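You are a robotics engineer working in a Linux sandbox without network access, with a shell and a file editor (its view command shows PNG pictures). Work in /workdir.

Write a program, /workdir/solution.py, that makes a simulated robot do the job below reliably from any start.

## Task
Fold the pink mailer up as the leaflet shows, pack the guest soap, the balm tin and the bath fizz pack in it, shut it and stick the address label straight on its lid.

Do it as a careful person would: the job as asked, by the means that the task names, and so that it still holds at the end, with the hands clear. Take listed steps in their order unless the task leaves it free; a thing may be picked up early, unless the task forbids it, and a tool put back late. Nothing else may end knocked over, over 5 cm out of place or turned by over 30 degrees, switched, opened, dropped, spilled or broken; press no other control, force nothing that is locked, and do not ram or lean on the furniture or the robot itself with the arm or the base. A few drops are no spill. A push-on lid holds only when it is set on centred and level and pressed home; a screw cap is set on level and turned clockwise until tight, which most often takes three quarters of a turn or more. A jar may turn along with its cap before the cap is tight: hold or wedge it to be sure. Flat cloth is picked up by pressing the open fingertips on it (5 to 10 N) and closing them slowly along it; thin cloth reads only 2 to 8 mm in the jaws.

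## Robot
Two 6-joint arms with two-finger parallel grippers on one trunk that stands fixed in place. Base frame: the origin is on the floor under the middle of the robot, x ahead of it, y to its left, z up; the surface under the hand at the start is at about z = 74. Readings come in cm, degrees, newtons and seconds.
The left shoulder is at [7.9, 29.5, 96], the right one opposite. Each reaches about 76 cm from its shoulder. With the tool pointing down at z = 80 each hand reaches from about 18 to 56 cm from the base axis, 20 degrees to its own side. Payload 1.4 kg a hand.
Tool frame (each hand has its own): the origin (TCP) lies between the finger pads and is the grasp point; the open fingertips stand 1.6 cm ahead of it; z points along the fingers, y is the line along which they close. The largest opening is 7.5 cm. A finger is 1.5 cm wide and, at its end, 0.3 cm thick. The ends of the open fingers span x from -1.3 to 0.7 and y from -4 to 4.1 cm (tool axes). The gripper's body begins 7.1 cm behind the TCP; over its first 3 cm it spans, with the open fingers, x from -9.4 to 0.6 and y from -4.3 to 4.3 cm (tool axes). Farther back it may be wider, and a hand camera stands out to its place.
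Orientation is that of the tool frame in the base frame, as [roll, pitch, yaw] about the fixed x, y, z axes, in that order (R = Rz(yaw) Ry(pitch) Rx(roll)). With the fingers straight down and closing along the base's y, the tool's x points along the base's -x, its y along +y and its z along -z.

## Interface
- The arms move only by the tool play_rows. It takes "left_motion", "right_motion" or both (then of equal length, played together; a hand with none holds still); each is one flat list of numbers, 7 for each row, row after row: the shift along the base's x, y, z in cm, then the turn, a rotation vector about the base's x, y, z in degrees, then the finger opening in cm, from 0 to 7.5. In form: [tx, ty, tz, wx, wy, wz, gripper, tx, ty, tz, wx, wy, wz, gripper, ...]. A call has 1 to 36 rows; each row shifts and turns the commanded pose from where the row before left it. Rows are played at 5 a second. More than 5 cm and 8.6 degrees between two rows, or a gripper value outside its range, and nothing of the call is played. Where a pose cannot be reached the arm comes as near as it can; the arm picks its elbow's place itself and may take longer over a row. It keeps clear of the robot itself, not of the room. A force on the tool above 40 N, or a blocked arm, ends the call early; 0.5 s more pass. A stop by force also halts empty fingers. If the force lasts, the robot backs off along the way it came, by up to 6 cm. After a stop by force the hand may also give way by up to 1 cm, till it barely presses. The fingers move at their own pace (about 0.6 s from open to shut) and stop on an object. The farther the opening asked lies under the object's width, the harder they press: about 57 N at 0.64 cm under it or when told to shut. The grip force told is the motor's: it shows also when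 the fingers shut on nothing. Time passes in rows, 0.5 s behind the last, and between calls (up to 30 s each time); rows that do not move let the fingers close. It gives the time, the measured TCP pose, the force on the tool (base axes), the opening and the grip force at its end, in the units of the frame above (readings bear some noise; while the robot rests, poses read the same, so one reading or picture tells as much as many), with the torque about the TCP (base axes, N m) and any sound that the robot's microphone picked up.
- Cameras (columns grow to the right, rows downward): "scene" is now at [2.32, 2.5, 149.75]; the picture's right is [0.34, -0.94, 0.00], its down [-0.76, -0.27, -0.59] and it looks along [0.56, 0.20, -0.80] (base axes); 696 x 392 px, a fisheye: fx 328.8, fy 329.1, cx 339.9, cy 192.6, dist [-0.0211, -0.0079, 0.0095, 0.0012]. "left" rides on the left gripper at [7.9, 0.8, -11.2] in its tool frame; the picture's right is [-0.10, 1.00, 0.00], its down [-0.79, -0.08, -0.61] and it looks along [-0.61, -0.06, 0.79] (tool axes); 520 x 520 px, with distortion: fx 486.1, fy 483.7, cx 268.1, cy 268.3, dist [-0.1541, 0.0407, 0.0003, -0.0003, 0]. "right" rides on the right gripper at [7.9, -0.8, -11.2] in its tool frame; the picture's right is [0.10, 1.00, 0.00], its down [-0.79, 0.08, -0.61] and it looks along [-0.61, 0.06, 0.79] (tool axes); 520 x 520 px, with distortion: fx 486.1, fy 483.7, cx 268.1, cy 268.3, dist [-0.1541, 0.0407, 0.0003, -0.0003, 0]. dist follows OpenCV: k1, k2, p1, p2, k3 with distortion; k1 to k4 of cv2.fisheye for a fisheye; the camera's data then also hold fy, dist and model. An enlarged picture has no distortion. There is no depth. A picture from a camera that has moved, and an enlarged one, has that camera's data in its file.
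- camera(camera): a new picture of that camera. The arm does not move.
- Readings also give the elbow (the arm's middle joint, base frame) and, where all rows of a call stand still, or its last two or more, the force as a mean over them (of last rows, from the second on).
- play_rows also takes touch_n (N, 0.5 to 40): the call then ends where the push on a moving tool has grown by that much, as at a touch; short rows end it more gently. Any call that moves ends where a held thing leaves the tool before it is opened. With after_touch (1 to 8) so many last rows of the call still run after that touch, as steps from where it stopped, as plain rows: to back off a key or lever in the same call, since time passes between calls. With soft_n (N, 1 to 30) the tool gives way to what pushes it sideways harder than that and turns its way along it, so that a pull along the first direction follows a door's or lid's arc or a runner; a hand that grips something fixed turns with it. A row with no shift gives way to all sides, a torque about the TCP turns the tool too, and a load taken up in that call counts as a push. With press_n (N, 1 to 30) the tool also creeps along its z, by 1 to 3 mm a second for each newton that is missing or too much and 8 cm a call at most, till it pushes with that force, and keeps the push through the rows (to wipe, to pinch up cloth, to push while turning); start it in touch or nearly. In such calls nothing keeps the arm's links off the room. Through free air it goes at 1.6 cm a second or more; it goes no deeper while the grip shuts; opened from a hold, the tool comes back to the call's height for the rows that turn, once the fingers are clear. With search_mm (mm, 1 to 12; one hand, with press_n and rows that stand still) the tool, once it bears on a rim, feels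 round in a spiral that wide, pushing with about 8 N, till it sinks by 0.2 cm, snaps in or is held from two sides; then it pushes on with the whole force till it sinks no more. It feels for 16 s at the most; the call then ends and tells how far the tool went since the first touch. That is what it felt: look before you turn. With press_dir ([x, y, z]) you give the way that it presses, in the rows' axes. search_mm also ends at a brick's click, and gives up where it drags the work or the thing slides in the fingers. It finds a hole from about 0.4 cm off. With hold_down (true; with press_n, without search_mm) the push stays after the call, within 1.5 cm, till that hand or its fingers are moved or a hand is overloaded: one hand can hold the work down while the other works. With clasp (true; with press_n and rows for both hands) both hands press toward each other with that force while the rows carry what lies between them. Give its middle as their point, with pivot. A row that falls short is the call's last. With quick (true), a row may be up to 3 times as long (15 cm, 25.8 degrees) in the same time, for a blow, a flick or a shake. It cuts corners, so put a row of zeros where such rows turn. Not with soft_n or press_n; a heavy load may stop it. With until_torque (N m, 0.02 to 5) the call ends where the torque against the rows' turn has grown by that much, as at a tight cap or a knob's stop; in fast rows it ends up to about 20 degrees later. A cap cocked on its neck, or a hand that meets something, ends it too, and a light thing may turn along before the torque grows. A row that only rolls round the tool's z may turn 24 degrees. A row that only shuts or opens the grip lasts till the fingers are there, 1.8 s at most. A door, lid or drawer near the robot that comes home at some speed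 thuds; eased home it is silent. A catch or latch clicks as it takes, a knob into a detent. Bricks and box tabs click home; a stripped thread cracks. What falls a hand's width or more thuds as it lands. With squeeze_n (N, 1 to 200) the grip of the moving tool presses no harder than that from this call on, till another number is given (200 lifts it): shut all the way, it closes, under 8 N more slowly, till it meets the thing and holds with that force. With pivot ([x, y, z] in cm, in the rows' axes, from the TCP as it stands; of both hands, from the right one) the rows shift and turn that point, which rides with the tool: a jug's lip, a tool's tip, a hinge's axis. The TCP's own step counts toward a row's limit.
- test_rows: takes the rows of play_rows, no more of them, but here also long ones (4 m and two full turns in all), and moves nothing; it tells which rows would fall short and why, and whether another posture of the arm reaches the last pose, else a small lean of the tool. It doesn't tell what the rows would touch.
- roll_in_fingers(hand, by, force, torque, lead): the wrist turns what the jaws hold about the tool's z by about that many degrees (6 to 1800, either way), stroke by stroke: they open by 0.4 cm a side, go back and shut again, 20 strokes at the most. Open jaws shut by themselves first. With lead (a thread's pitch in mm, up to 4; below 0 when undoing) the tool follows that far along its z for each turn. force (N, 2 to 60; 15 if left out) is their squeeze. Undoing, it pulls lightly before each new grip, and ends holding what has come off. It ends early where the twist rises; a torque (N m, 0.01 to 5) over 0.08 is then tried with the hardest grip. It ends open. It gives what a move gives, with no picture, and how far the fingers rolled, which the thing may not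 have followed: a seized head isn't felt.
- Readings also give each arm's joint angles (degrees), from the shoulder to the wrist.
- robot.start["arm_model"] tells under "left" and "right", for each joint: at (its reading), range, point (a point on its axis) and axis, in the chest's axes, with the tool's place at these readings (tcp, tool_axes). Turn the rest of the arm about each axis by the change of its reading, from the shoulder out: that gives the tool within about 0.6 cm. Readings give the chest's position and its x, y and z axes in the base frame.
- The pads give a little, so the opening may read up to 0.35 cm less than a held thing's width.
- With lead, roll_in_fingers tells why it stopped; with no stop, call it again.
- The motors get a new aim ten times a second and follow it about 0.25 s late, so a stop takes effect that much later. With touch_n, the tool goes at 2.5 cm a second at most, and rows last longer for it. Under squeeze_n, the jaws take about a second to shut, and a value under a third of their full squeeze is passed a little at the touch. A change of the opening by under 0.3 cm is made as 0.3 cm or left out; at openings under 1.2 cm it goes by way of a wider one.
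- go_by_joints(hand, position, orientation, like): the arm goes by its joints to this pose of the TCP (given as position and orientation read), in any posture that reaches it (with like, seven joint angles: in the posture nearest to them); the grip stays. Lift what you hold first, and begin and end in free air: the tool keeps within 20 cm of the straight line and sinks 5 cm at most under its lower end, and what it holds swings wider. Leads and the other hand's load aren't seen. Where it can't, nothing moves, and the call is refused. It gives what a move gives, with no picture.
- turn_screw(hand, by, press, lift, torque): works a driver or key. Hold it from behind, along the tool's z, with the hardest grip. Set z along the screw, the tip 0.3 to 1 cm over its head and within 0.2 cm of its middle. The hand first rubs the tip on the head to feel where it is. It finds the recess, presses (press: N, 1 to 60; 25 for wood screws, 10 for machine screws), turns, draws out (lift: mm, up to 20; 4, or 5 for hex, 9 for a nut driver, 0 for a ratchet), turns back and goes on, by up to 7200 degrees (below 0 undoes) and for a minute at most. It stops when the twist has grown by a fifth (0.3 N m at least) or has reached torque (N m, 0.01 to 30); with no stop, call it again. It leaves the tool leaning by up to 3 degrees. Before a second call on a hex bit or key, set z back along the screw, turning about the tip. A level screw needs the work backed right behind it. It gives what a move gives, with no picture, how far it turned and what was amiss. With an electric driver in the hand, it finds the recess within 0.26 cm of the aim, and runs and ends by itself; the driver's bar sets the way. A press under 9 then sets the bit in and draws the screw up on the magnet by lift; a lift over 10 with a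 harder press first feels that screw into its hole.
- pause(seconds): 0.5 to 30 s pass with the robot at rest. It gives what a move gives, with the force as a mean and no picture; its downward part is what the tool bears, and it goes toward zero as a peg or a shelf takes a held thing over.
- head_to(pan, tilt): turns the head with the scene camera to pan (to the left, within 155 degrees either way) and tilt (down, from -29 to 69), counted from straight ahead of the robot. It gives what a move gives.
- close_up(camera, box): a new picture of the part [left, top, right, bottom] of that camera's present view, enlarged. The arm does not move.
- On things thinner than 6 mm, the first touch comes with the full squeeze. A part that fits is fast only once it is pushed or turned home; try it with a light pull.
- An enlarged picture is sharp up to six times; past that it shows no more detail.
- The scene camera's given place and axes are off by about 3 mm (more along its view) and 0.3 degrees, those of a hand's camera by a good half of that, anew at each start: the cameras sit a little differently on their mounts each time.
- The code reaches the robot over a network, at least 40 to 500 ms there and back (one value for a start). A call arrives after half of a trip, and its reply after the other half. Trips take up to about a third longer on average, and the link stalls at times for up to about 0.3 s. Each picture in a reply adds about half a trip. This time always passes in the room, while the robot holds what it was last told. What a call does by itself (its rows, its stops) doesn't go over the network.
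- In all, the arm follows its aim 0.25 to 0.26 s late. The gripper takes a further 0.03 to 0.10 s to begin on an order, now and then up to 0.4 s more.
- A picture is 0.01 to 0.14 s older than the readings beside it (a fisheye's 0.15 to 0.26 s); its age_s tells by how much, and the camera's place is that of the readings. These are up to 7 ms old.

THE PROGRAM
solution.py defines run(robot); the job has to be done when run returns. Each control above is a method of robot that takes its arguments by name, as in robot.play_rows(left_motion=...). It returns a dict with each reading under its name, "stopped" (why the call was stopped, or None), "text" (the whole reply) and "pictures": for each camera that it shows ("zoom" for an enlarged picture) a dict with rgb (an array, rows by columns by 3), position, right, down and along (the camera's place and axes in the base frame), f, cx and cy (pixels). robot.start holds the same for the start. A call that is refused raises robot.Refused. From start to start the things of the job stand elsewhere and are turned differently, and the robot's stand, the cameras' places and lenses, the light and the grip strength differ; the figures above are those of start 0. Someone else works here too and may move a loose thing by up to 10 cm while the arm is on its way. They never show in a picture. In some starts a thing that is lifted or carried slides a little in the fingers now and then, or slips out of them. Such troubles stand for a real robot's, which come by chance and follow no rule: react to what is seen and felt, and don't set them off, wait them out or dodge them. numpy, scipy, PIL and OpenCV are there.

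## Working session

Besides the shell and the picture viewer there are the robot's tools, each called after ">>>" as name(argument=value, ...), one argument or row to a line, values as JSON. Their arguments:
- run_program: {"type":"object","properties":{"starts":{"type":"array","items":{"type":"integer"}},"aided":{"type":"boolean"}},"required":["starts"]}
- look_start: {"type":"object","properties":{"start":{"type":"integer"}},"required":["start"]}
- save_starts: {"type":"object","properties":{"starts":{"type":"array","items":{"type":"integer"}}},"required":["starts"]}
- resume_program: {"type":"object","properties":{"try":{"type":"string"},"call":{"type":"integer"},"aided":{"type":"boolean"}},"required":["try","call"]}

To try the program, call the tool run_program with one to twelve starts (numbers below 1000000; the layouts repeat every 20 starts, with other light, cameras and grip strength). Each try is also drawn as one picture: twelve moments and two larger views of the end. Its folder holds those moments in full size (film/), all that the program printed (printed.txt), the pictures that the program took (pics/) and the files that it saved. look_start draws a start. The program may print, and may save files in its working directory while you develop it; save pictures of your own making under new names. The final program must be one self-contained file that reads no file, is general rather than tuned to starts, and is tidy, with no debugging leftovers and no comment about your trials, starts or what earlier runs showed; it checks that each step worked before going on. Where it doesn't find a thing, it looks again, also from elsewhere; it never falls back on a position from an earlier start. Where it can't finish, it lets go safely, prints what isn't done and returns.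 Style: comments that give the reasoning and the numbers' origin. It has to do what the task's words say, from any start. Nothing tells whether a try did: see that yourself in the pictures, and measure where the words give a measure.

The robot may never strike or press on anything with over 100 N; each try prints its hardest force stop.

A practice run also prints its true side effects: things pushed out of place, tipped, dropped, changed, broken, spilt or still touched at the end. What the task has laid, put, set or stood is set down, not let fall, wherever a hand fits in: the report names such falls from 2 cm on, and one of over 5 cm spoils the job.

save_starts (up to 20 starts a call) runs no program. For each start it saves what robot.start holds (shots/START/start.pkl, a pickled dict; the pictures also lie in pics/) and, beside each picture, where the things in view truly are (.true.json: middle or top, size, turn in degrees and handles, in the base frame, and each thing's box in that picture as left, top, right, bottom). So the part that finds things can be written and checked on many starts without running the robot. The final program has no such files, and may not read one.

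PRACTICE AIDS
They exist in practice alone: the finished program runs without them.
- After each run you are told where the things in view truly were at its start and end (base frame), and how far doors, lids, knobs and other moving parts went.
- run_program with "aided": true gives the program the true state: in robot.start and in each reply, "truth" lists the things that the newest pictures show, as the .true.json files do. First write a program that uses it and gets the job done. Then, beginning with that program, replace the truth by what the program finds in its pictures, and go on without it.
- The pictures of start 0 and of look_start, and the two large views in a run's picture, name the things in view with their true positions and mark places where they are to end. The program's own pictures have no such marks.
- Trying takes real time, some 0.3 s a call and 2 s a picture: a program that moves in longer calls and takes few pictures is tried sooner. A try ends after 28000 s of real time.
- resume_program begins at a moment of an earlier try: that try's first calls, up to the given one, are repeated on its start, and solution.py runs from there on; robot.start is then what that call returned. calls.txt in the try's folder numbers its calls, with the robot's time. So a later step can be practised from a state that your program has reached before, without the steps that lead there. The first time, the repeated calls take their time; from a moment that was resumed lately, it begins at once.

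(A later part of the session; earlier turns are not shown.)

View /workdir/pics/m.png

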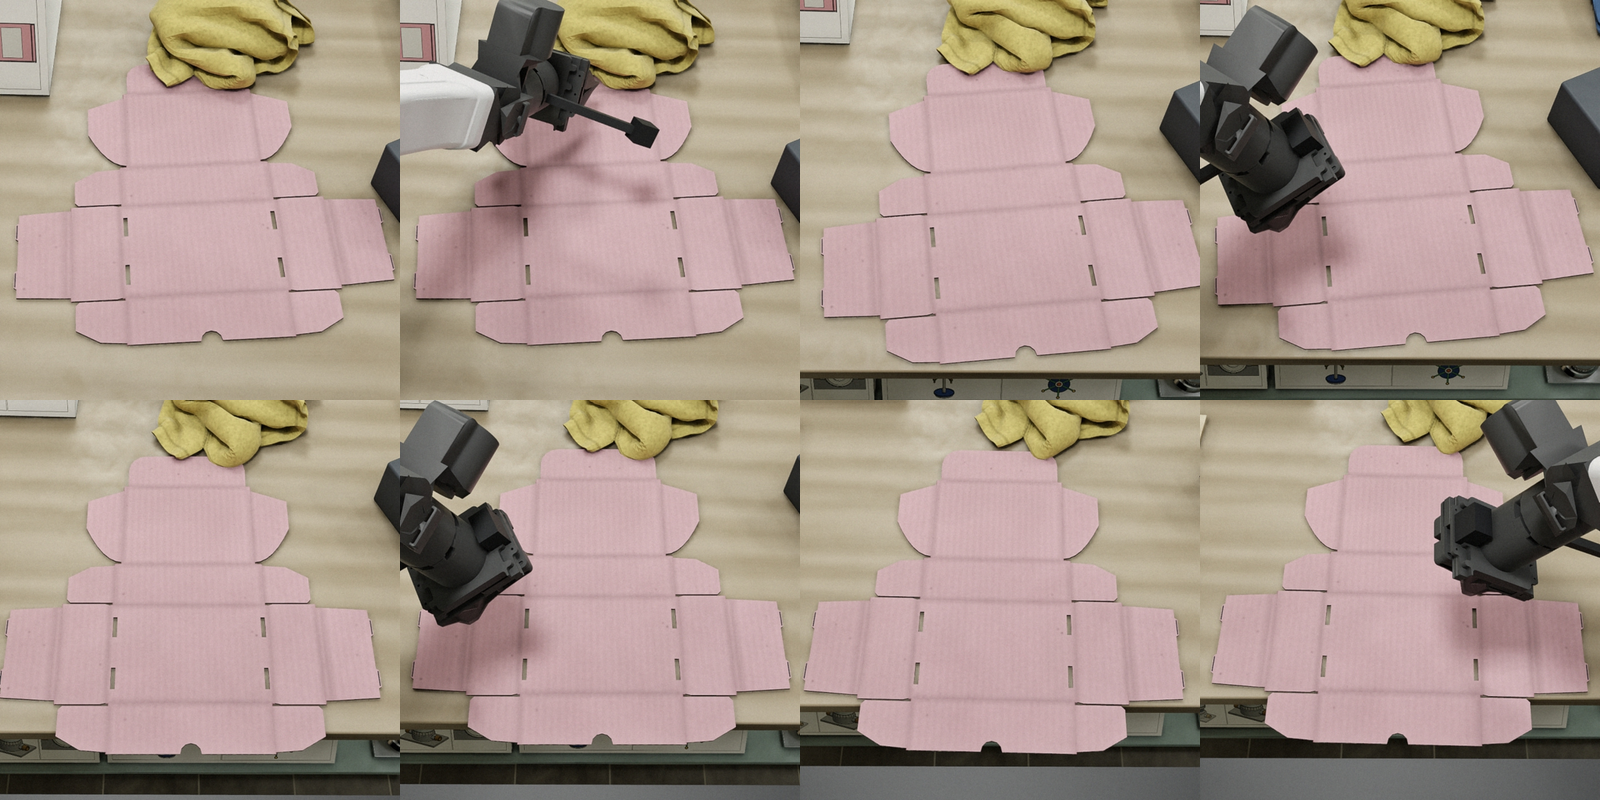

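```bash
cd /workdir && ls && wc -l dev/*.py && cat build.sh
```

```text
B
D
L
P
Q
S
build.sh
cal.pkl
data.py
dev
dev_bak_095
dev_bak_100
dev_bak_102
dev_bak_105
dev_bak_107
dev_bak_112
dry.py
ed.py
mkck.py
mont.py
opt.py
pics
runs
shots
solution.py
start0
terr.py
tlook.py
tthing.py
   123 dev/a_kin.py
    89 dev/b_model.py
    53 dev/b_shape.py
   272 dev/c_see.py
   361 dev/d_move.py
    88 dev/d_watch.py
   559 dev/e_job.py
    33 dev/exp.py
   342 dev/f_plan.py
    17 dev/kin0.py
    20 dev/lib.py
    48 dev/t1.py
     9 dev/t10.py
    26 dev/t2.py
    16 dev/t3.py
    30 dev/t4.py
    11 dev/t5.py
     6 dev/t6.py
    15 dev/t7.py
    19 dev/t8.py
    17 dev/t9.py
    35 dev/x1.py
   122 dev/z_dev.py
  2311 total
#!/bin/bash
# build.sh "stage stage ..." [run/ck_x.pkl]
cd /workdir
cat dev/[a-z]_*.py dev/exp.py > solution.py
echo "STAGES='$1'.replace('ALL','back_ears front walls pack_all wings lid label').split(); RESUME='$2'" >> solution.py
python3 -c "import solution" && [ -n "$2" ] && python3 -c "import pickle;print('resume at call',pickle.load(open('runs/$2','rb'))['ncall'])"
true
```

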